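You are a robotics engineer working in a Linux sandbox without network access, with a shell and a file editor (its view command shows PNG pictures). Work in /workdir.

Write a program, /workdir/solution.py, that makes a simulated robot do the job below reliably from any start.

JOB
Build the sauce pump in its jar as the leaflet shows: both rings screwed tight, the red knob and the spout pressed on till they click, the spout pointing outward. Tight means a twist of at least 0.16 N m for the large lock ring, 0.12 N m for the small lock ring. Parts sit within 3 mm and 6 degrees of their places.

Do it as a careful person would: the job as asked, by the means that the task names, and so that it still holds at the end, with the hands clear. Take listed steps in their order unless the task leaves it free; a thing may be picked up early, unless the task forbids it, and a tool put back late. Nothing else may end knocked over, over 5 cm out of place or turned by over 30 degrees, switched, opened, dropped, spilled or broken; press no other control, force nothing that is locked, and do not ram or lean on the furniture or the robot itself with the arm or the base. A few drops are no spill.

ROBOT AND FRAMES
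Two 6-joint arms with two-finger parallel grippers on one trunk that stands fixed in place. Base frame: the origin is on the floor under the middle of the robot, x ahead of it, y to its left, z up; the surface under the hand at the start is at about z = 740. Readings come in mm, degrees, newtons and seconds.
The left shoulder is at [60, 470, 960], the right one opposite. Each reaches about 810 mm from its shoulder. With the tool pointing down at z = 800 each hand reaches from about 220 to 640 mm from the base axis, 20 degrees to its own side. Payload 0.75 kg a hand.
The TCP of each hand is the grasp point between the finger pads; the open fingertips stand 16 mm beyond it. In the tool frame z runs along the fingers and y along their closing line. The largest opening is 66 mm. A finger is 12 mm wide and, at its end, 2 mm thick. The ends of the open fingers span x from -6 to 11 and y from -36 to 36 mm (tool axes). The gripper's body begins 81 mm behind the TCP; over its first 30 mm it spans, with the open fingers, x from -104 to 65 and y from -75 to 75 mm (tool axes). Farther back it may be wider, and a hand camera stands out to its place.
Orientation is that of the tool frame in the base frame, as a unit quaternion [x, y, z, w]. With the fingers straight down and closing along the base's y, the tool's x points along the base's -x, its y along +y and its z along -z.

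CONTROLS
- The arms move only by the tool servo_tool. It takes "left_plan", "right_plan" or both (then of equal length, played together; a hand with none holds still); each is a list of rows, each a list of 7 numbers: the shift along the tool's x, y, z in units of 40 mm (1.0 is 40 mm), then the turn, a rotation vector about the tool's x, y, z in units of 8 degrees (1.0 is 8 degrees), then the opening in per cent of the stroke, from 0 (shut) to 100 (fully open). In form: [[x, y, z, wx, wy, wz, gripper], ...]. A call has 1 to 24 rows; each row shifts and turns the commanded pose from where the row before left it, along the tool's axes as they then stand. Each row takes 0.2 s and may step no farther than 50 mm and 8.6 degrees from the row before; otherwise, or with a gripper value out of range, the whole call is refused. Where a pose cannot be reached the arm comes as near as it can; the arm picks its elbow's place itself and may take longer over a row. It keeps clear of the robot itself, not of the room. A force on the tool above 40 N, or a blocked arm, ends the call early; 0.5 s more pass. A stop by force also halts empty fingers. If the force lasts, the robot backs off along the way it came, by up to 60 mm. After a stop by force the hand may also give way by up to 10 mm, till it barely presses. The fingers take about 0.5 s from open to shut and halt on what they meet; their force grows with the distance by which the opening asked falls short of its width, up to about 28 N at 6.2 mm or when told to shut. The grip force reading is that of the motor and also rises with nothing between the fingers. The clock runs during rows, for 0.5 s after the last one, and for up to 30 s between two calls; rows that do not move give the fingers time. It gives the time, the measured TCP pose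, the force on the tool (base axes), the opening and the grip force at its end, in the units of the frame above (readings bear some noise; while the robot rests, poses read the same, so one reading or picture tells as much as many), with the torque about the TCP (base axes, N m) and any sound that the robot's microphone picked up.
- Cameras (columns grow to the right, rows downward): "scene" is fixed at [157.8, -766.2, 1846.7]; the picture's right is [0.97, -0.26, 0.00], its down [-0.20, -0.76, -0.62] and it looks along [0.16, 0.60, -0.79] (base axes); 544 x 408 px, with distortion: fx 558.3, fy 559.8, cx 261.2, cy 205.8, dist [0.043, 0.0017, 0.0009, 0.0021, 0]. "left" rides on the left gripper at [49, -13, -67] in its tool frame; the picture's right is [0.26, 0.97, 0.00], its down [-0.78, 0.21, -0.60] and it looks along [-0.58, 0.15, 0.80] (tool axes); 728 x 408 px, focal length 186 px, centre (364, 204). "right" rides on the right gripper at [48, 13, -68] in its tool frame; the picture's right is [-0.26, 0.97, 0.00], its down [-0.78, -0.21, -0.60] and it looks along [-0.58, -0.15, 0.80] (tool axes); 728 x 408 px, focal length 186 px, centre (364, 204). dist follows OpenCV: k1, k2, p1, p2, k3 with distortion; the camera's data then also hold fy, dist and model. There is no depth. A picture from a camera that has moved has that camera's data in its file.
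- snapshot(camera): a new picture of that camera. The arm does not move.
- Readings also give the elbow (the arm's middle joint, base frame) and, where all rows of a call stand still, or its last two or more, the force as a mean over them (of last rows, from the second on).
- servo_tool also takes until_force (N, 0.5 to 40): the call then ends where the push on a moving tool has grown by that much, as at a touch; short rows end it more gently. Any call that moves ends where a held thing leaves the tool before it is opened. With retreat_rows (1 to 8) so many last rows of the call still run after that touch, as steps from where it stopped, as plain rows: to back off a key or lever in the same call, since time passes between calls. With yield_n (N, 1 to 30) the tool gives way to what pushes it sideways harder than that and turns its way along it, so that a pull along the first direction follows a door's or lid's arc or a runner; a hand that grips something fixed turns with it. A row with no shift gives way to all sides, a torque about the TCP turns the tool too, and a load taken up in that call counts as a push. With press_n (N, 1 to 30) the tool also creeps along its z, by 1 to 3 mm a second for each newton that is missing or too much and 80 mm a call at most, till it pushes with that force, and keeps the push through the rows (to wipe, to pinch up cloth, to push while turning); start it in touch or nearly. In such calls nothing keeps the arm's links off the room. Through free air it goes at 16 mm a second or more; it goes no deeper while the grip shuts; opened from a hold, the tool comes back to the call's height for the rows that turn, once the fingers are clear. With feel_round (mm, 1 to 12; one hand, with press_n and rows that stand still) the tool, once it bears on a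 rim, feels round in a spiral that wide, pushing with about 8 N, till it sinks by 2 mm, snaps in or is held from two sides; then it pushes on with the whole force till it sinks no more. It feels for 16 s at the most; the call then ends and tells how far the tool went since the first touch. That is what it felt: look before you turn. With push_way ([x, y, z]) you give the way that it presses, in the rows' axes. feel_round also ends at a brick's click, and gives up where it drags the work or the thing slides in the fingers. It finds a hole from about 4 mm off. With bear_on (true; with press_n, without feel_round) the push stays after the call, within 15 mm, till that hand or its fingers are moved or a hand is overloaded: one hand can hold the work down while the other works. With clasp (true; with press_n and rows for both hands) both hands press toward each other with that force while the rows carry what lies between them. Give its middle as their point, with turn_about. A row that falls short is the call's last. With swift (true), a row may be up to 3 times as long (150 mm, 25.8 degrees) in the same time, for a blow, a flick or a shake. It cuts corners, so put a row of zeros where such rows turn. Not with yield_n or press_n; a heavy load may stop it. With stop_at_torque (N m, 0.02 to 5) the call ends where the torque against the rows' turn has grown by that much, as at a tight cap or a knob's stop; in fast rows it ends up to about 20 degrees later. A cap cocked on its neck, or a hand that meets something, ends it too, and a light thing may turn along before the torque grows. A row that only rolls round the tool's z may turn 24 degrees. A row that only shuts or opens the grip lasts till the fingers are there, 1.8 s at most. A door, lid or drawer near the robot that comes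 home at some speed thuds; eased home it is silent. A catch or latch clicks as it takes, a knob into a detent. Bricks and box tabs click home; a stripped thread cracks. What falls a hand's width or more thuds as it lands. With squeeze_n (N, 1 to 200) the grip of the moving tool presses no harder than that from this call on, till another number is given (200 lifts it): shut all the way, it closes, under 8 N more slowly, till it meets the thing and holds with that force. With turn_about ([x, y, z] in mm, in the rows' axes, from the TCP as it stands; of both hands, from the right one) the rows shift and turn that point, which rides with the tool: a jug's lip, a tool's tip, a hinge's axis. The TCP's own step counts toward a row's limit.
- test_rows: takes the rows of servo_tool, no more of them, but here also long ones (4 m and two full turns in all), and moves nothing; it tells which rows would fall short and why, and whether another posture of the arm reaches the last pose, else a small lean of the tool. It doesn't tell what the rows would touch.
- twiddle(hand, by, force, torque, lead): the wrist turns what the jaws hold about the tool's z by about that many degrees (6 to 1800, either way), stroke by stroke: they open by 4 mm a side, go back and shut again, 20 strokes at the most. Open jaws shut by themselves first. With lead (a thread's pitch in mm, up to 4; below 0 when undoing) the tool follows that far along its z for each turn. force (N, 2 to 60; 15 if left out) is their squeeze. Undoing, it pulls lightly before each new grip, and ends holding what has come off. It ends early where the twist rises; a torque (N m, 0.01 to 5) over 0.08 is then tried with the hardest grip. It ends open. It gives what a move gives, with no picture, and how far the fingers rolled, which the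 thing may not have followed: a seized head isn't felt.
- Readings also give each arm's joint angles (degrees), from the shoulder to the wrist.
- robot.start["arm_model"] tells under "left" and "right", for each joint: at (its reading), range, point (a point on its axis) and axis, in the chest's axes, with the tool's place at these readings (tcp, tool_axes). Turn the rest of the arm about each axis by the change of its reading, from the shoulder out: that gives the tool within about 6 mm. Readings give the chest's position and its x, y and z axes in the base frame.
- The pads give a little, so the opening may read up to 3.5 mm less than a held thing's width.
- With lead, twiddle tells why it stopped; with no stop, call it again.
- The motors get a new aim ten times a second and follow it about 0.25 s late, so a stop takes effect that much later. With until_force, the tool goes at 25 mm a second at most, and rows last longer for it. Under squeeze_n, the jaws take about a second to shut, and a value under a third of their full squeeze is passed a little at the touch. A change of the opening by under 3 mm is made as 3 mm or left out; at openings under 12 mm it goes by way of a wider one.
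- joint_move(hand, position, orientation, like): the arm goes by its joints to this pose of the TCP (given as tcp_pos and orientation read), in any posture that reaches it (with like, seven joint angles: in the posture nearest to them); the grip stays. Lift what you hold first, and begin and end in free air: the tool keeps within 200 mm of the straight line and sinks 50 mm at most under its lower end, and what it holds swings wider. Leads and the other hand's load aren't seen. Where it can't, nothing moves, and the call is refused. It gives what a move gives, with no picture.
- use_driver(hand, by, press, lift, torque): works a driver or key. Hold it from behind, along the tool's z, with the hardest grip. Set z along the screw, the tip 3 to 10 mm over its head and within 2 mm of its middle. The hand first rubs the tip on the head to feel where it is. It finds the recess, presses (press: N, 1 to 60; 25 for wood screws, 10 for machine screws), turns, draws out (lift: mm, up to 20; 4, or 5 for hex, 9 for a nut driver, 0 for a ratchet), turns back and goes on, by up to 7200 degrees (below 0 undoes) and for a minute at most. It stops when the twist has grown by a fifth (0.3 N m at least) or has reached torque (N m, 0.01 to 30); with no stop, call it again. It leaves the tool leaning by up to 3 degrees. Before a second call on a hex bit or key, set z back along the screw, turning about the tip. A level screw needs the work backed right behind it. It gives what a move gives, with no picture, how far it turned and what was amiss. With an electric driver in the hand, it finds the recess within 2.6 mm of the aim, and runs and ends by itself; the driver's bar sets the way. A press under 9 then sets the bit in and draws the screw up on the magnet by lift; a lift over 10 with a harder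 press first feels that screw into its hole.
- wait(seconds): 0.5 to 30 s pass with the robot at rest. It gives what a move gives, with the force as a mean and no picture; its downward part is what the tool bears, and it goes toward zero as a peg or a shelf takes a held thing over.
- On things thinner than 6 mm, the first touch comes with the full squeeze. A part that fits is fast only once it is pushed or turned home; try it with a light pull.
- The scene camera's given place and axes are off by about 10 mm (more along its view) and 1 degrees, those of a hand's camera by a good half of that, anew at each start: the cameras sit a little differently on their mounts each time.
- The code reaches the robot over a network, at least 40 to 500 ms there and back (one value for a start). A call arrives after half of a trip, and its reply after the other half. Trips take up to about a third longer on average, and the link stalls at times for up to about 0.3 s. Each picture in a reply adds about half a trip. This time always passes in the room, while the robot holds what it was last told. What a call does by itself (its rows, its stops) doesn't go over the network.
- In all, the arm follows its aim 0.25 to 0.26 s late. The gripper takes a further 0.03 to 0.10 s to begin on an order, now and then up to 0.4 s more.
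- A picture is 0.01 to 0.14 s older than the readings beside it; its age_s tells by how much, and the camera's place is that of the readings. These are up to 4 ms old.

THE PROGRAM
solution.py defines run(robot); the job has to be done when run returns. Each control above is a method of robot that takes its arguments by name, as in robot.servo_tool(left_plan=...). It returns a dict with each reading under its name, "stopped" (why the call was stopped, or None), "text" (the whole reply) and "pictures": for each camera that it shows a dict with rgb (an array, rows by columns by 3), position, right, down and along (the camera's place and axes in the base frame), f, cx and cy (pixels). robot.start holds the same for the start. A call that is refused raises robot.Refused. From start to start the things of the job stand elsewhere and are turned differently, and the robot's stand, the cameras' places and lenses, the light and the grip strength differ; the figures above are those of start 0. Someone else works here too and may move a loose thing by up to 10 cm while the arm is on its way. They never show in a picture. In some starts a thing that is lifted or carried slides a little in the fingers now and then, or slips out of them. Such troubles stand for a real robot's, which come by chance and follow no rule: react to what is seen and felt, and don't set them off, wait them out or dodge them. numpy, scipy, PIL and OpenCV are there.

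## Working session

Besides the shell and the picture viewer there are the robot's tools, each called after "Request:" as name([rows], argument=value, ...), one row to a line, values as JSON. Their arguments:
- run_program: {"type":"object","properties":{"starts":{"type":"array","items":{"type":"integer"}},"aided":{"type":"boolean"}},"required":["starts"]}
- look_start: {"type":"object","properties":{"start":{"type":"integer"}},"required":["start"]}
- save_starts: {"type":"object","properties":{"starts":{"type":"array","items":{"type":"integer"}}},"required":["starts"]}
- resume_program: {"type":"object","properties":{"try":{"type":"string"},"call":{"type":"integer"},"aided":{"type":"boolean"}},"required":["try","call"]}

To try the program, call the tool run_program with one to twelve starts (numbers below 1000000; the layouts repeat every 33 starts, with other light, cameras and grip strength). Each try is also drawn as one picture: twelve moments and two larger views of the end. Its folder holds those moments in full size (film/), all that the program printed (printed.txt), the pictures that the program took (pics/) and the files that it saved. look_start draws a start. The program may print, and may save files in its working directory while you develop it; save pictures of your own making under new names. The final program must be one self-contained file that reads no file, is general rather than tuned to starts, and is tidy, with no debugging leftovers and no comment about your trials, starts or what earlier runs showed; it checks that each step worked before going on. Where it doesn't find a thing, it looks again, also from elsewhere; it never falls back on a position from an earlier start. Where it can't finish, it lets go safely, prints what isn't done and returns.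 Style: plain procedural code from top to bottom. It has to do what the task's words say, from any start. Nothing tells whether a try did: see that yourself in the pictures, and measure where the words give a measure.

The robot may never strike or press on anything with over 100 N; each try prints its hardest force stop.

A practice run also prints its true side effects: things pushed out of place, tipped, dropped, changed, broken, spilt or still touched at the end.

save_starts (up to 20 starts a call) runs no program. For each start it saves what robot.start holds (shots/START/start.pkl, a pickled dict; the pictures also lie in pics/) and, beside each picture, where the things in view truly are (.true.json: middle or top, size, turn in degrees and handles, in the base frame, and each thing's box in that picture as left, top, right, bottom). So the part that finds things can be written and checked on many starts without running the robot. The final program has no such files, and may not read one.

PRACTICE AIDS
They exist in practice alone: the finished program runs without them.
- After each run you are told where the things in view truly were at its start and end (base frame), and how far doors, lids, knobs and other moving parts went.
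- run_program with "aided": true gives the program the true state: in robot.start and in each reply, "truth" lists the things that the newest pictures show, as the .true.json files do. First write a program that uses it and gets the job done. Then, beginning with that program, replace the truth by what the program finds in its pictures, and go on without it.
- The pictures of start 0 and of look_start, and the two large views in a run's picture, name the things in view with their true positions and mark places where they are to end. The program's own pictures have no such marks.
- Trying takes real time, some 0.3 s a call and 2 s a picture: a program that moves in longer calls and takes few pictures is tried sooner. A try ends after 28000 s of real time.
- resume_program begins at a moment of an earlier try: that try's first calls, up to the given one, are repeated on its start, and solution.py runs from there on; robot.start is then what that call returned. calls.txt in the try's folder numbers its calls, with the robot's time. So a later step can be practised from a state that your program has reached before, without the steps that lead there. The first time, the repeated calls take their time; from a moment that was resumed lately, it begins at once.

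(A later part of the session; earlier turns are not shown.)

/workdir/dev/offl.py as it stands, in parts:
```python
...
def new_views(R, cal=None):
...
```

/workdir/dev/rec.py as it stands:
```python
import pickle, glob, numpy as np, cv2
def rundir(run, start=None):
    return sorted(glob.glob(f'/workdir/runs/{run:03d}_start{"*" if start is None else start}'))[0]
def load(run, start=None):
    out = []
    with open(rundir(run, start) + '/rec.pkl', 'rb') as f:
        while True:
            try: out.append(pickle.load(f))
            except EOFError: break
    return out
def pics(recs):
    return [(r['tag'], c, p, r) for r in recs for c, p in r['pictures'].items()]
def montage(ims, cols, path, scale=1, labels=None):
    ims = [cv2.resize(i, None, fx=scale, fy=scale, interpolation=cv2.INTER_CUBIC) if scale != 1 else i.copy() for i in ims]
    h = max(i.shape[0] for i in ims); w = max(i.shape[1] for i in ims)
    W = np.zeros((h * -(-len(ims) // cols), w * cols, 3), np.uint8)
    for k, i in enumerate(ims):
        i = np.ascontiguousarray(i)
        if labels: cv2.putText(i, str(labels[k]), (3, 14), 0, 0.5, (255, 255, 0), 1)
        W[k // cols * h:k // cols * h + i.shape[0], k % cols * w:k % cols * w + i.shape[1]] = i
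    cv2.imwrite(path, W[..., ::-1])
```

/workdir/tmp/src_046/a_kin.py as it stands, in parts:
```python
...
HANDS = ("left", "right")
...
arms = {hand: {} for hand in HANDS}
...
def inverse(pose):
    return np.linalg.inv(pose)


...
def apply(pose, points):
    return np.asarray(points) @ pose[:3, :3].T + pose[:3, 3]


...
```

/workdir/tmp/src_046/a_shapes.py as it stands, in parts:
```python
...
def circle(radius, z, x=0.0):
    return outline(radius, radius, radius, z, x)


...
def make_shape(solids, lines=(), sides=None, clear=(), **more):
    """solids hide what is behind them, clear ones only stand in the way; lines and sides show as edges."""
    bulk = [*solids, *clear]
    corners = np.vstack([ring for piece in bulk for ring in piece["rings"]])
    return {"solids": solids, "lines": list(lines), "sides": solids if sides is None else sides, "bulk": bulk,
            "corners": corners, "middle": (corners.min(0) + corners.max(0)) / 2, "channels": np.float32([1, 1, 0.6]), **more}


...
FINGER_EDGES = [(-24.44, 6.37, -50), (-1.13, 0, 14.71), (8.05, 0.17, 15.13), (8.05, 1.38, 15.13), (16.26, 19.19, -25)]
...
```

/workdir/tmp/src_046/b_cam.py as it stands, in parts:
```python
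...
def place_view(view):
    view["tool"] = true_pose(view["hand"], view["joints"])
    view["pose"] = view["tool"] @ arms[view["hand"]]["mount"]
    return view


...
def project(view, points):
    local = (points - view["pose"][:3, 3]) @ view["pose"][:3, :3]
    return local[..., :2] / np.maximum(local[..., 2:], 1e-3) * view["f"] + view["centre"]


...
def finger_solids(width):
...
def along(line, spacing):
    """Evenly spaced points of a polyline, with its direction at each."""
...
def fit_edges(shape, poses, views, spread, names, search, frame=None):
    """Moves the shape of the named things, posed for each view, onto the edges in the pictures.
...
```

```bash
cd /workdir; cat dev/offl.py; cat dev/aid.py; cat dev/wrap.py; ls runs/047_start124 | head -30; ls dev
```

```text
import sys, time, os; sys.path.insert(0,'/workdir/dev')
from rec import *
import glob
for _f in sorted(glob.glob('/workdir/src/[a-y]_*.py')): exec(compile(open(_f).read(),_f,'exec'),globals())
np.set_printoptions(precision=2, suppress=True, linewidth=200)
def old_views(R, usecam=False):
    out=[]; last=None
    for h in HANDS:
        arms[h].update(shoulder=np.array([60.,470 if h=='left' else -470,960]),offsets=np.zeros(6),base=np.zeros(3))
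        arms[h]['given mount']=arms[h]['mount']=inverse(read_pose(R[0],h))@camera_pose(R[0]['pictures'][h])
        ms=[inverse(read_pose(R[i-1],h))@camera_pose(r['pictures'][h]) for i,r in enumerate(R) if i and h in r['pictures'] and 'clock' in R[i-1]]
        arms[h]['given mount']=arms[h]['mount']=make_pose(np.median([m[:3,3] for m in ms],0),Rotation.from_matrix([m[:3,:3] for m in ms]).mean().as_matrix())
    for r in R:
        if 'clock' in r: last=r
        for h,p in r['pictures'].items():
            if h=='scene': continue
            T=camera_pose(p)@inverse(arms[h]['given mount'])
            if not usecam: T[:3,3]=last[h+'_tcp_pos']
            out.append(place_view(dict(hand=h,rgb=p['rgb'],f=p['f'],centre=np.array([p['cx']-.5,p['cy']-.5]),joints=joints_for(h,T),tag=r['tag'],things={},truth=r.get('truth'),width=last[h+'_grip_width'])))
    return out
def check_marks(V,truth):
    E=[]
    for t in truth:
        if t['name'] not in ('portion collar','plunger knob','guide bush'): continue
        c=np.array(t['centre']); c[2]=np.mean(t['foot_top_z']); A=np.zeros((3,3));b=np.zeros(3);n=0
        for v in V:
            im=v['rgb'].astype(float); r,g,bl=im[...,0],im[...,1],im[...,2]
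            m={'portion collar':(r>g*1.02)&(g>bl*1.9)&(g>r*.6)&(r>60),'plunger knob':(r>1.7*g)&(r>50),'guide bush':(bl>g*1.15)&(bl>1.5*r)&(bl>30)}[t['name']]
            u=project(v,c); k,lab,st,ce=cv2.connectedComponentsWithStats(m.astype(np.uint8))
            if k<2 or not(30<u[0]<700 and 20<u[1]<150): continue
            i=1+np.argmin(np.linalg.norm(ce[1:]-u,axis=1))
            if np.linalg.norm(ce[i]-u)>5 or st[i,4]<40: continue
            d=v['pose'][:3,:3]@pixel_rays(v,st[i,:2]+st[i,2:4]/2-.5); P=np.eye(3)-np.outer(d,d); A+=P;b+=P@v['pose'][:3,3];n+=1
        if n>3: E.append(np.linalg.solve(A,b)-c)
    return np.array(E)
REF={26:{'left':[.87,.02,.01,1.33,3.34,-1.44,-.93,-2.27,2.32,-.18,.11,-.33],'right':[1.54,.08,-.05,-.42,-3.52,2.48,-6.59,-.15,-.88,.57,-.65,.63]},
     0:{'left':[.03,-.15,-.11,-1.16,-.83,-1.74,-4.57,7.63,1.66,.55,-.26,-.4],'right':[.86,-.05,-.01,-3.36,.47,.47,-.06,-2.62,-3.93,.21,-.11,0]}}
def use_ref(s,V):
    for h in HANDS:
        v=np.array(REF[s][h],float); v[:6]=np.radians(v[:6]); v[9:]=np.radians(v[9:])
        arms[h]['offsets']=v[:6]; arms[h]['mount']=arms[h]['given mount']@small_pose(v[6:])
    for v in V: place_view(v)
def crop(v,c,r,n=400,gamma=0.7):
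    u=project(v,np.array(c,float)); d=np.linalg.norm(np.array(c)-v['pose'][:3,3]); R=r*v['f']/((np.array(c)-v['pose'][:3,3])@v['pose'][:3,2]); k=n/2/R
    M=np.array([[k,0,n/2-k*u[0]],[0,k,n/2-k*u[1]]])
    im=cv2.warpAffine(v['rgb'],M,(n,n),flags=cv2.INTER_CUBIC)
    return (255*(im/255.)**gamma).astype(np.uint8),M
def reset_cal():
    for h in HANDS: arms[h].update(offsets=np.zeros(6),base=np.zeros(3),mount=arms[h]['given mount'])
def show_cal():
    for h in HANDS:
        m=inverse(arms[h]['given mount'])@arms[h]['mount']
        print(' ',h[0],np.degrees(arms[h]['offsets']),m[:3,3],np.degrees(Rotation.from_matrix(m[:3,:3]).as_rotvec()))
class _Rob: pass
def new_views(R, cal=None):
    rob=_Rob(); rob.start=R[0]; start_arms(rob); out=[]
    if cal:
        for h in HANDS: arms[h].update(cal[h])
    for r in R:
        if 'clock' in r: take_readings(r)
        for h,p in r['pictures'].items():
            if h!='scene': out.append({**view_of(h,p),'tag':r['tag'],'truth':r.get('truth'),'n':r['n']})
    return out
import pickle
NAMES = {'pump jar': 'jar', 'pump body': 'body', 'large valve ball': 'large ball', 'small valve ball': 'small ball', 'pump spring': 'spring',
         'piston rod': 'rod', 'pump lid': 'lid', 'guide bush': 'bush', 'portion collar': 'first collar', 'portion collar 2': 'second collar',
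         'large lock ring': 'large ring', 'small lock ring': 'small ring', 'plunger knob': 'knob', 'pump spout': 'spout'}
def log(*a): pass
def ps(pose): return '%s yaw %.1f tilt %.1f' % (pose[:3, 3], np.degrees(yaw_of(pose)), tilt_of(pose))
def sv(s):
    V,T,A=pickle.load(open(f'/workdir/tmp/sv_{s}.pkl','rb')); places.clear(); built.clear()
    for h in HANDS: arms[h].update(A[h])
    state['view']=V[0]
    return V,{NAMES.get(k,k):t for k,t in T.items()}
def det(s):
    V,T=sv(s); p,_,state['clutter'],state['mat'],state['mat tone']=pickle.load(open(f'/workdir/tmp/det_{s}.pkl','rb')); places.update(p); return V,T
import os as _os
NAMES = {'pump jar': 'jar', 'pump body': 'body', 'large valve ball': 'large ball', 'small valve ball': 'small ball', 'pump spring': 'spring',
         'piston rod': 'rod', 'pump lid': 'lid', 'guide bush': 'bush', 'portion collar': 'first collar', 'portion collar 2': 'second collar',
         'large lock ring': 'large ring', 'small lock ring': 'small ring', 'plunger knob': 'knob', 'pump spout': 'spout'}
def truth_places(T):
    clutter = [np.zeros((0, 3))]
    for n, t in T.items():
        c = np.array(t['centre'], float); yaw = np.radians(t['yaw'])
        if n in NAMES:
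            m = NAMES[n]
            places[m] = upright(c[0], c[1], 740, 0 if m in ROUND else yaw)
            if m == 'spout':
                R = turn(2, yaw) @ turn(0, np.radians(t['tilt'])); places[m] = make_pose(c - R @ [31, 0, 33], R)
        elif max(t['size']) < 200:
            g = np.stack(np.meshgrid(*[np.linspace(-s / 2, s / 2, int(s / 8) + 2) for s in t['size']]), -1).reshape(-1, 3)
            clutter.append(apply(upright(*c, yaw), g))
    state['clutter'] = np.vstack(clutter)
def checkpoint(tag=''):
    d = ({k: v for k, v in state.items() if k != 'robot'}, arms, places, built)
    _pk.dump(d, open('ck_%d.pkl' % _N[0], 'wb')); log('CHECKPOINT', tag)
def restore(robot, path):
    s, a, p, b = _pk.load(open(path, 'rb')); state.update(s); state['robot'] = robot
    for h in HANDS: arms[h].update(a[h])
    places.update(p); built.extend(b); _N[0] = int(path.split('_')[-1][:-4])
def say_truth(*names):
    for n, m in NAMES.items():
        if m in names and n in _T: log('      truth', m, _T[n]['centre'], 'yaw', _T[n]['yaw'], 'tilt', _T[n]['tilt'])
def ps(pose): return '%s yaw %.1f tilt %.1f' % (pose[:3, 3], np.degrees(yaw_of(pose)), tilt_of(pose))
def start_number(): return int(_os.getcwd().split('start')[-1])
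def cached_survey(robot):
    s = start_number()
    V, T, A = _pk.load(open('/workdir/tmp/sv_%d.pkl' % s, 'rb'))
    p, _, state['clutter'], state['mat'], state['mat tone'] = _pk.load(open('/workdir/tmp/det_%d.pkl' % s, 'rb'))
    for h in HANDS: arms[h].update(A[h]); arms[h].update(_pk.load(open('/workdir/tmp/cmd.pkl', 'rb'))[s][h])
    places.update(p); state.update(robot=robot, view=V[0]); _T.update(T); _N[0] = 46
    state['table'] = np.median([places[n][2, 3] for n in ROUND])
    take_readings(robot.start if 'clock' in robot.start else robot.wait(seconds=0.5))
def truth_of(m):
    ts = [_T[n] for n in _T if NAMES.get(n) == m or 'collar' in m and 'collar' in n]
    return min(ts, key=lambda t: np.linalg.norm(t['centre'] - middle_of(m))) if ts else None
def say_truth(*names):
    for m in names:
        t = truth_of(m) if m in places else next((_T[n] for n in _T if NAMES.get(n) == m), None)
        if t: log('      truth', m, t['centre'], 'yaw', t['yaw'], 'tilt', t['tilt'])
def say_gate(name, hand, gate):
    t, b = truth_of(name), truth_of('body' if built else 'jar')
    if not (t and b): return log('   GATE', name, gate)
    B = upright(*b['centre'][:2], 756, np.radians(b['yaw']))
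    if np.cos(yaw_of(B) - yaw_of(pump_frame())) < 0: B = B @ upright(0, 0, 0, np.pi)
    m = apply(inverse(pump_frame()) @ places[name], (31, 0, 33) if name == 'spout' else SHAPES[name]['middle'])
    e = np.array(t['centre']) - apply(B, m); y = unit(true_pose(hand)[:3, 1] * [1, 1, 0])
    log('   GATE', name, gate, 'err', np.array([e @ np.cross(y, UP), e @ y, e[2]]), 'tilt', t['tilt'], 'lean %.0f' % (lean_of(true_pose(hand)) * -np.sign(true_pose(hand)[2, 0])))
import pickle as _pk, time as _time, traceback as _tb
np.set_printoptions(precision=2, suppress=True, linewidth=200)
def log(*a):
    with open('log.txt', 'a') as f: print('%6.1f #%d' % (state.get('reply', {}).get('clock', 0), _N[0]), *a, file=f)
_N = [0]; _T = {}; TAG = ['']
def _keep(r, name, kw):
    d = dict(r); d['tag'] = TAG[0]; d['call'] = (name, kw); d['n'] = _N[0]
    d['arms'] = {h: {k: v for k, v in arms[h].items() } for h in HANDS}; d['places'] = dict(places); d['built'] = list(built)
    with open('rec.pkl', 'ab') as f: _pk.dump(d, f)
    seen = set()
    for t in r.get('truth') or []:
        n = t['name'] + (' 2' if t['name'] in seen else ''); seen.add(t['name']); _T[n] = t
class _Proxy:
    def __init__(s, robot):
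        s._r = robot; s.start = robot.start; s.Refused = robot.Refused; _keep(robot.start, 'start', {})
    def __getattr__(s, name):
        def call(**kw):
            r = getattr(s._r, name)(**kw); _N[0] += 1; _keep(r, name, kw)
            extra = [l for l in r['text'].split('\n') if l and not l.startswith(('stops so far', 'left_', 'right_', 'clock', 'chest', 'left joints', 'right joints'))]
            if name != 'snapshot' and (extra or r['stopped']): log('   >>', name, r['stopped'], extra)
            return r
        return call
main = run
def run(robot):
    t = _time.time()
    try: main(_Proxy(robot))
    except Exception:
        log(_tb.format_exc()); print(_tb.format_exc().splitlines()[-1][:200])
    log('real time', round(_time.time() - t))
calls.txt
ck_217.pkl
ck_242.pkl
ck_266.pkl
ck_293.pkl
ck_317.pkl
ck_430.pkl
ck_463.pkl
ck_58.pkl
film
film.png
log.txt
pics
printed.txt
rec.pkl
solution.py
absent.py
aid.py
ba.py
build.sh
dimfit.py
e1.py
e10.py
e11.py
e12.py
e13.py
e14.py
e15.py
e16.py
e17.py
e18.py
e19.py
e2.py
e20.py
e21.py
e22.py
e3.py
e4.py
e5.py
e6.py
e7.py
e8.py
e9.py
ed.py
fin.py
fitkin.py
gates.py
hist.py
inhand.py
ins.py
joints.py
layouts.py
lg.sh
lib0.py
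lib1.py
moved.py
offl.py
par.sh
peek.py
peek2.py
prep.py
prep2.py
rec.py
res.sh
rows.py
show.py
sim.py
slide.py
slips.py
t1.py
t10.py
t11.py
t12.py
t13.py
t14.py
t2.py
t20.py
t21.py
t22.py
t23.py
t24.py
t25.py
t26.py
t27.py
t28.py
t29.py
t3.py
t30.py
t31.py
t32.py
t33.py
t34.py
t35.py
t36.py
t37.py
t38.py
t39.py
t4.py
t40.py
t41.py
t42.py
t43.py
t44.py
t45.py
t46.py
t47.py
t48.py
t49.py
t5.py
t50.py
t51.py
t52.py
t53.py
t54.py
t55.py
t56.py
t57.py
t58.py
t59.py
t6.py
t7.py
t8.py
t9.py
t_mem.py
t_rod.py
t_sp.py
t_z.py
tq.py
tr.py
wrap.py
zoom.py
```

```bash
cd /workdir/dev; cat rec.py; cat > t60.py <<'E'
from offl import *
import glob
for f in sorted(glob.glob('/workdir/runs/04[2-7]_start*')):
    cks=sorted(glob.glob(f+'/ck_*.pkl'),key=lambda p:int(p.split('_')[-1][:-4]))
    if not cks: continue
    s,a,p,b=pickle.load(open(cks[0],'rb'))
    v,m=s['calibration']
    print(f[-12:], 'inl %4d of %4d'%((abs(m)<0.003).sum(),len(m)), end=' ')
    for h in HANDS:
        mm=inverse(a[h]['given mount'])@a[h]['mount']
        print(h[0],np.degrees(a[h]['offsets']).round(1),mm[:3,3].round(1),np.degrees(Rotation.from_matrix(mm[:3,:3]).as_rotvec()).round(1),a[h]['base'].round(1),end=' ')
    print()
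E
python3 t60.py
```

```text
import pickle, glob, numpy as np, cv2
def rundir(run, start=None):
    return sorted(glob.glob(f'/workdir/runs/{run:03d}_start{"*" if start is None else start}'))[0]
def load(run, start=None):
    out = []
    with open(rundir(run, start) + '/rec.pkl', 'rb') as f:
        while True:
            try: out.append(pickle.load(f))
            except EOFError: break
    return out
def pics(recs):
    return [(r['tag'], c, p, r) for r in recs for c, p in r['pictures'].items()]
def montage(ims, cols, path, scale=1, labels=None):
    ims = [cv2.resize(i, None, fx=scale, fy=scale, interpolation=cv2.INTER_CUBIC) if scale != 1 else i.copy() for i in ims]
    h = max(i.shape[0] for i in ims); w = max(i.shape[1] for i in ims)
    W = np.zeros((h * -(-len(ims) // cols), w * cols, 3), np.uint8)
    for k, i in enumerate(ims):
        i = np.ascontiguousarray(i)
        if labels: cv2.putText(i, str(labels[k]), (3, 14), 0, 0.5, (255, 255, 0), 1)
        W[k // cols * h:k // cols * h + i.shape[0], k % cols * w:k % cols * w + i.shape[1]] = i
    cv2.imwrite(path, W[..., ::-1])
042_start101 inl 2314 of 3426 l [-1.9 -0.  -0.2  3.5 -2.  -0.8] [ 0.   2.7 -1.9] [-0.   0.2 -0.1] [-0.4 -0.  -0.2] r [-1.3 -0.1 -0.1  1.5  1.7 -0.2] [3.  2.5 7.7] [-0.4 -0.3  0.1] [0.4 0.  0.2] 
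042_start103 inl 2195 of 3310 l [ 0.1 -0.   0.1 -1.   0.9 -0.4] [-2.7 -1.7 -8. ] [ 0.1  0.2 -0.2] [ 0.1 -0.1  0.1] r [ 0.6  0.   0.2 -2.6  1.3  1.3] [ 1.8 -4.  -4.8] [-0.4 -0.1  0.1] [-0.1  0.1 -0.1] 
042_start105 inl 3356 of 4507 l [ 0.  -0.  -0.   1.1  1.9 -0.5] [-1.2  1.7  8.6] [ 0.   0.2 -0. ] [-0.  -0.  -0.2] r [-0.2 -0.1 -0.1  1.7  0.1 -2.1] [ 0.9 -3.   1.5] [ 0.3 -0.  -0.2] [0.  0.  0.2] 
042_start107 inl 2355 of 3152 l [ 0.5 -0.  -0.1 -2.2  2.2  5. ] [0.3 3.1 8.7] [-0.1 -0.3  0.1] [ 0.   0.1 -0.2] r [-0.2  0.   0.   0.2  2.4 -1.7] [ 4.3 -0.  -8.3] [-0.6 -0.6 -0.2] [-0.  -0.1  0.2] 
042_start111 inl 2614 of 3444 l [-1.8  0.1  0.1  4.2 -1.6  1.5] [-5.6 -0.   5.4] [ 0.7 -0.4 -0.9] [-0.2 -0.2 -0.1] r [ 0.6 -0.   0.  -2.7  0.2 -0.6] [-2.4 -2.8  2.8] [0.4 0.3 0.2] [0.2 0.2 0.1] 
042_start117 inl 2382 of 3307 l [-0.  -0.  -0.   0.3  0.1 -0.3] [ 0.1 -3.2  0.9] [ 0.2  0.1 -0.8] [ 0.1 -0.   0.1] r [ 0.6  0.  -0.  -1.3 -0.7  3.6] [ -1.1   3.3 -11. ] [ 0.4 -0.4  0.2] [-0.1  0.  -0.1] 
042_start120 inl 1822 of 2530 l [-0.4 -0.1 -0.1  0.8 -1.4 -5.1] [-2.5  6.5  4.8] [-0.4 -0.  -0.4] [-0.  -0.1 -0. ] r [ 0.3 -0.1 -0.  -1.3 -1.  -2.7] [ 5.2 -0.3  3.2] [ 0.4 -0.7  0.1] [0.  0.1 0. ] 
043_start105 inl 3351 of 4422 l [ 0.  -0.  -0.   1.1  1.9 -0.6] [-1.2  1.7  8.6] [ 0.   0.2 -0. ] [-0.  -0.  -0.2] r [-0.2 -0.1 -0.1  1.7  0.1 -2.1] [ 0.9 -3.   1.5] [ 0.3 -0.  -0.2] [0.  0.  0.2] 
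043_start107 inl 2396 of 3215 l [ 0.5  0.  -0.1 -2.2  2.2  5. ] [0.3 3.1 8.7] [-0.1 -0.3  0.1] [ 0.   0.1 -0.2] r [-0.2  0.   0.   0.2  2.4 -1.6] [ 4.3  0.  -8.3] [-0.6 -0.6 -0.2] [-0.  -0.1  0.2] 
043_start110 inl 2239 of 3316 l [ 1.1 -0.  -0.  -4.4 -1.   2.6] [-0.  -4.2  9.7] [-0.5 -0.3  0.1] [-0.1  0.2 -0.2] r [-1.7 -0.1 -0.2  3.6  1.9 -0.7] [ 4.8  1.3 -3.6] [-1.1 -0.5  0.3] [ 0.1 -0.2  0.2] 
043_start111 inl 2616 of 3438 l [-1.8  0.1  0.   4.2 -1.6  1.5] [-5.6 -0.   5.4] [ 0.7 -0.4 -0.9] [-0.2 -0.2 -0.1] r [ 0.6  0.   0.  -2.7  0.2 -0.6] [-2.4 -2.8  2.8] [0.3 0.3 0.2] [0.2 0.2 0.1] 
043_start117 inl 2298 of 3225 l [-0.  -0.1 -0.   0.3  0.1 -0.4] [ 0.1 -3.2  0.9] [ 0.2  0.1 -0.8] [ 0.1 -0.1  0.1] r [ 0.6  0.  -0.  -1.3 -0.7  3.6] [ -1.1   3.3 -11. ] [ 0.4 -0.4  0.2] [-0.1  0.1 -0.1] 
043_start120 inl 1783 of 2485 l [-0.4 -0.  -0.1  0.8 -1.5 -5.1] [-2.5  6.4  4.8] [-0.4 -0.  -0.4] [-0.  -0.1 -0.1] r [ 0.3 -0.1 -0.  -1.3 -0.9 -2.7] [ 5.2 -0.3  3.1] [ 0.4 -0.7  0.1] [0.  0.1 0.1] 
044_start108 inl 2844 of 3895 l [ 1.3  0.1  0.  -2.6  1.9 -1.8] [  3.2 -10.    4.9] [ 0.2  0.  -0.1] [0.1 0.3 0.1] r [-0.4  0.   0.   2.6 -0.6  1.9] [-2.  -1.6 -2. ] [-0.3 -0.5  0.5] [-0.1 -0.3 -0.1] 
044_start109 inl 3105 of 4141 l [-0.5 -0.  -0.  -0.4 -1.9 -0.5] [-3.7  4.2 -7.6] [-0.7 -0.1  0. ] [-0.1  0.  -0. ] r [-0.3  0.  -0.  -0.8  1.1 -1. ] [ 1.4 -7.   6.8] [-0.1  0.2  0.1] [ 0.1 -0.   0. ] 
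044_start113 inl 3317 of 4282 l [-1.3 -0.   0.   3.3  0.   2.7] [ 1.2 -3.2 -1.8] [ 0.1  0.1 -0.5] [-0.1 -0.1 -0.3] r [ 0.3  0.   0.2 -1.2  0.6 -2.2] [-4.  -1.5  5.4] [-0.5  0.3  0. ] [0.1 0.1 0.3] 
044_start116 inl 3618 of 4725 l [-1.  -0.  -0.   0.7 -1.8  1. ] [ 3.   1.4 -0.5] [ 0.1  0.1 -0.3] [-0.1 -0.   0.3] r [ 0.4  0.1 -0.  -2.7  1.1 -1.8] [-5.2  3.2 -1.7] [ 0.1 -0.   0.3] [ 0.1  0.  -0.3] 
044_start118 inl 3107 of 4202 l [ 0.6 -0.1 -0.1 -2.7  0.   0.2] [ 0.8 -2.2 -3.3] [ 0.1 -0.5 -0.1] [ 0.3 -0.1  0.4] r [ 1.3  0.1  0.1 -4.8  0.3 -0.4] [ 3.4  0.3 11. ] [-0.5  0.1  0.5] [-0.3  0.1 -0.4] 
045_start102 inl 2677 of 3641 l [ 0.2 -0.   0.   1.1 -1.8  0.9] [ 2.2 -1.5  3.9] [-0.   0.3 -0.3] [-0.1 -0.  -0.1] r [-0.7 -0.1 -0.   3.3 -3.9  1.4] [-2.6  3.4  2. ] [-0.1 -0.4 -0.3] [0.1 0.  0.1] 
045_start112 inl 2199 of 3088 l [-0.  -0.   0.  -1.  -1.8  0. ] [0.8 2.5 9.4] [-0.   0.2  0. ] [-0.2  0.2 -0. ] r [-1.2 -0.  -0.1  2.8  0.3  2.1] [-4.2  3.7  6.9] [-0.4 -0.2 -0. ] [ 0.2 -0.2  0. ] 
045_start114 inl 2315 of 3078 l [-0.2  0.1 -0.1 -0.5 -0.5 -2.6] [-0.9 -3.1  7.5] [ 0.2 -0.6 -0.1] [ 0.   0.  -0.1] r [ 0.5  0.   0.1 -2.1 -0.1  2.1] [ 4.8 -1.9  8.9] [-0.5  0.1  0.2] [-0.  -0.   0.1] 
045_start115 inl 3068 of 4208 l [ 0.3 -0.   0.  -0.3  0.3 -1.3] [-1.2  2.8  1.8] [-0.  -0.2 -0.2] [-0.1  0.1 -0.1] r [-0.9 -0.1 -0.1  3.2 -0.5  0.7] [-2.7 -0.5 -1.9] [-0.3 -0.   0.1] [ 0.1 -0.1  0.1] 
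045_start119 inl 3118 of 4155 l [-0.   0.  -0.1  0.5  1.2 -0.1] [-1.4 -1.1 15.4] [ 0.2  0.4 -0.7] [ 0.1  0.  -0.1] r [ 0.6  0.  -0.  -1.  -0.3 -2.8] [ 2.7 -4.1  8.1] [-0.3 -0.   0.3] [-0.1 -0.   0.1] 
045_start121 inl 2021 of 2934 l [ 0.4 -0.  -0.   0.2  0.8  2.2] [ 5.8 -2.9 -3.9] [ 0.3 -0.   0.3] [ 0.2 -0.1  0. ] r [ 1.4 -0.   0.  -2.4 -2.2 -0.6] [ 1.7  2.4 -2.5] [0.4 0.3 0.5] [-0.2  0.1 -0. ] 
046_start107 inl 2352 of 3201 l [ 0.5 -0.  -0.1 -2.2  2.2  5. ] [0.3 3.1 8.7] [-0.1 -0.3  0.1] [ 0.   0.1 -0.2] r [-0.2  0.   0.   0.2  2.4 -1.7] [ 4.3  0.  -8.3] [-0.6 -0.6 -0.2] [-0.  -0.1  0.2] 
046_start112 inl 2218 of 3128 l [-0.  -0.   0.  -1.  -1.8  0. ] [0.8 2.5 9.4] [-0.   0.2  0. ] [-0.2  0.2 -0.1] r [-1.2 -0.  -0.1  2.8  0.3  2.1] [-4.2  3.7  6.8] [-0.4 -0.2 -0. ] [ 0.2 -0.2  0.1] 
046_start116 inl 3666 of 4694 l [-0.9 -0.  -0.   0.7 -1.8  1. ] [ 3.   1.4 -0.6] [ 0.1  0.1 -0.3] [-0.1 -0.   0.3] r [ 0.4  0.1 -0.  -2.7  1.1 -1.8] [-5.2  3.2 -1.7] [ 0.1 -0.   0.3] [ 0.1  0.  -0.3] 
047_start122 inl 3046 of 3878 l [-0.4 -0.1 -0.   1.7  0.  -0. ] [-0.3  0.5 -8.3] [-0.   0.4 -0.2] [ 0.  -0.1  0.2] r [ 0.5 -0.  -0.1 -0.7 -0.4 -1.2] [5.  6.6 0.7] [-0.2 -0.4  0. ] [-0.   0.1 -0.2] 
047_start123 inl 2529 of 3399 l [ 0.7 -0.  -0.  -1.7  0.2  3.8] [-0.   1.  -7.5] [ 0.2 -0.3 -0.2] [0.2 0.  0.2] r [ 0.6 -0.  -0.1 -1.3 -0.6  2.3] [-2.3  0.4 -3.2] [-0.4 -0.3  0.1] [-0.2 -0.  -0.2] 
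047_start124 inl 2126 of 3689 l [-1.6  0.1 -0.1  4.1 -0.4 -0.3] [ 6.   4.5 10.6] [-0.5 -0.7  0.1] [-0.2 -0.  -0.4] r [ 0.1 -0.  -0.  -2.   1.7  0.3] [ 1.6 -0.1 -6.7] [-0.5  0.4  0.1] [0.2 0.  0.4] 
047_start125 inl 3741 of 5056 l [ 1.   0.   0.2  1.3  3.  -1. ] [-3.9  0.2  1.5] [ 0.2  0.3 -0.3] [ 0.3 -0.1 -0.1] r [ 1.5 -0.   0.  -0.4 -3.5  2.5] [-1.9 -4.5 -3.9] [-0.1  0.1 -0. ] [-0.3  0.1  0.1] 
047_start126 inl 3226 of 4458 l [-0.2 -0.  -0.1  1.2  0.3  2.2] [2.8 5.4 0.8] [ 0.1  0.2 -0.2] [-0.1  0.  -0.2] r [-0.5 -0.1  0.1  2.4 -1.4  0.8] [ 1.5 -0.   3.1] [ 0.4 -0.1  0.3] [ 0.1 -0.   0.2] 
047_start127 inl 2852 of 4048 l [-0.2  0.1 -0.   2.7  2.2 -2.7] [  1.3  -5.8 -11.2] [-0.2  0.3  0.7] [-0.1  0.2 -0.4] r [-0.7 -0.  -0.1  3.8 -0.8  3. ] [ 2.  -3.2  5.2] [ 0.4 -0.1  0.3] [ 0.1 -0.2  0.4] 
```

```bash
cd /workdir/dev; cat > t61.py <<'E'
from offl import *
run,s=int(sys.argv[1]),int(sys.argv[2])
R=load(run,s)[:47]
V=new_views(R)
print(len(V))
ims=[]
for hand in HANDS:
    views=[place_view(v) for v in V if v['hand']==hand][:6]
    line = np.array(FINGER_EDGES) + [0, views[0]["width"] / 2, 0]
    lines = [piece * [1, side, 1] for side in (1, -1) for piece in (line[:2], line[1:3], line[3:])]
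    shape = {**make_shape(finger_solids(views[0]["width"]), lines, []), "solids": []}
    tries = [(start, *fit_edges(shape, [view["tool"] @ start for view in views], views, [4, 4, 4] + [0.007] * 3, ["fingers"], 40))
             for start in map(make_pose, [np.zeros(3), *(6 * np.eye(3)), *(-6 * np.eye(3))])]
    for st,c,sh,n in tries:
        m=inverse(arms[hand]['given mount'])@inverse(st@c)@arms[hand]['mount']
        print(hand,m[:3,3],np.degrees(Rotation.from_matrix(m[:3,:3]).as_rotvec()),'%.3f'%sh,n)
    st,c,sh,n=max(tries,key=lambda f:f[2])
    v=views[2]; im=cv2.resize(v['rgb'],None,fx=2,fy=2,interpolation=cv2.INTER_CUBIC); im=(255*(im/255.)**0.6).astype(np.uint8)
    for l in lines:
        p=project(v,apply(v['tool']@st@c,along(l,2)[:,:3]))*2+0.5
        for q in p: cv2.circle(im,tuple(q.round().astype(int)),1,(255,0,0),-1)
    ims.append(im[300:])
montage(ims,1,'/workdir/tmp/o.png')
E
python3 t61.py 47 124; grep -n -A8 "^FINGER" ../src/a_shapes.py
```

```text
30
left [-3.16  6.02 -4.52] [-0.27 -0.24 -0.3 ] 0.422 972
left [ 0.36  2.85 11.73] [-0.61  0.59 -0.73] 0.509 972
left [-1.91  4.81  6.3 ] [-0.18  0.89 -1.19] 0.471 972
left [-3.43  6.18 -5.29] [-0.28 -0.21 -0.32] 0.432 972
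left [-1.97  5.07  0.04] [-0.35 -0.13 -0.33] 0.428 972
left [ 6.06  4.49 10.5 ] [-0.51 -0.66  0.11] 0.542 972
left [ 0.18  3.45 10.89] [-0.31  0.51 -0.88] 0.490 972
right [ 1.65 -0.08 -6.72] [-0.54  0.4   0.1 ] 0.884 972
right [ 1.65 -0.07 -6.72] [-0.53  0.39  0.1 ] 0.883 972
right [ 1.64 -0.08 -6.72] [-0.54  0.4   0.09] 0.886 972
right [ 1.64 -0.07 -6.73] [-0.53  0.4   0.09] 0.885 972
right [ 1.64 -0.07 -6.73] [-0.53  0.4   0.09] 0.885 972
right [ 1.64 -0.07 -6.73] [-0.53  0.4   0.09] 0.885 972
right [-2.67 -1.52  0.26] [-0.42  1.59 -0.81] 0.769 972
98:FINGER = [(15, -1.2, 8.1, 0, 1.5), (-25, -15.6, 16.4, 3.9, 19.3), (-42, -22, 21, 5.6, 29), (-60, -28, 21, 7.3, 29),
99-          (-81, -28, 20, 7.3, 29)]
100:FINGER_EDGES = [(-24.44, 6.37, -50), (-1.13, 0, 14.71), (8.05, 0.17, 15.13), (8.05, 1.38, 15.13), (16.26, 19.19, -25)]
101-PAD = np.array([2.0, 0, 11])
102-# The bulky parts of a hand: its camera, its body and its wrist.
103-PALM = [block((28, 66), (-34, 34), (-81, -56)), block((-104, 65), (-75, 75), (-150, -81)), block((-45, 45), (-45, 45), (-240, -150))]
104-
105-
```

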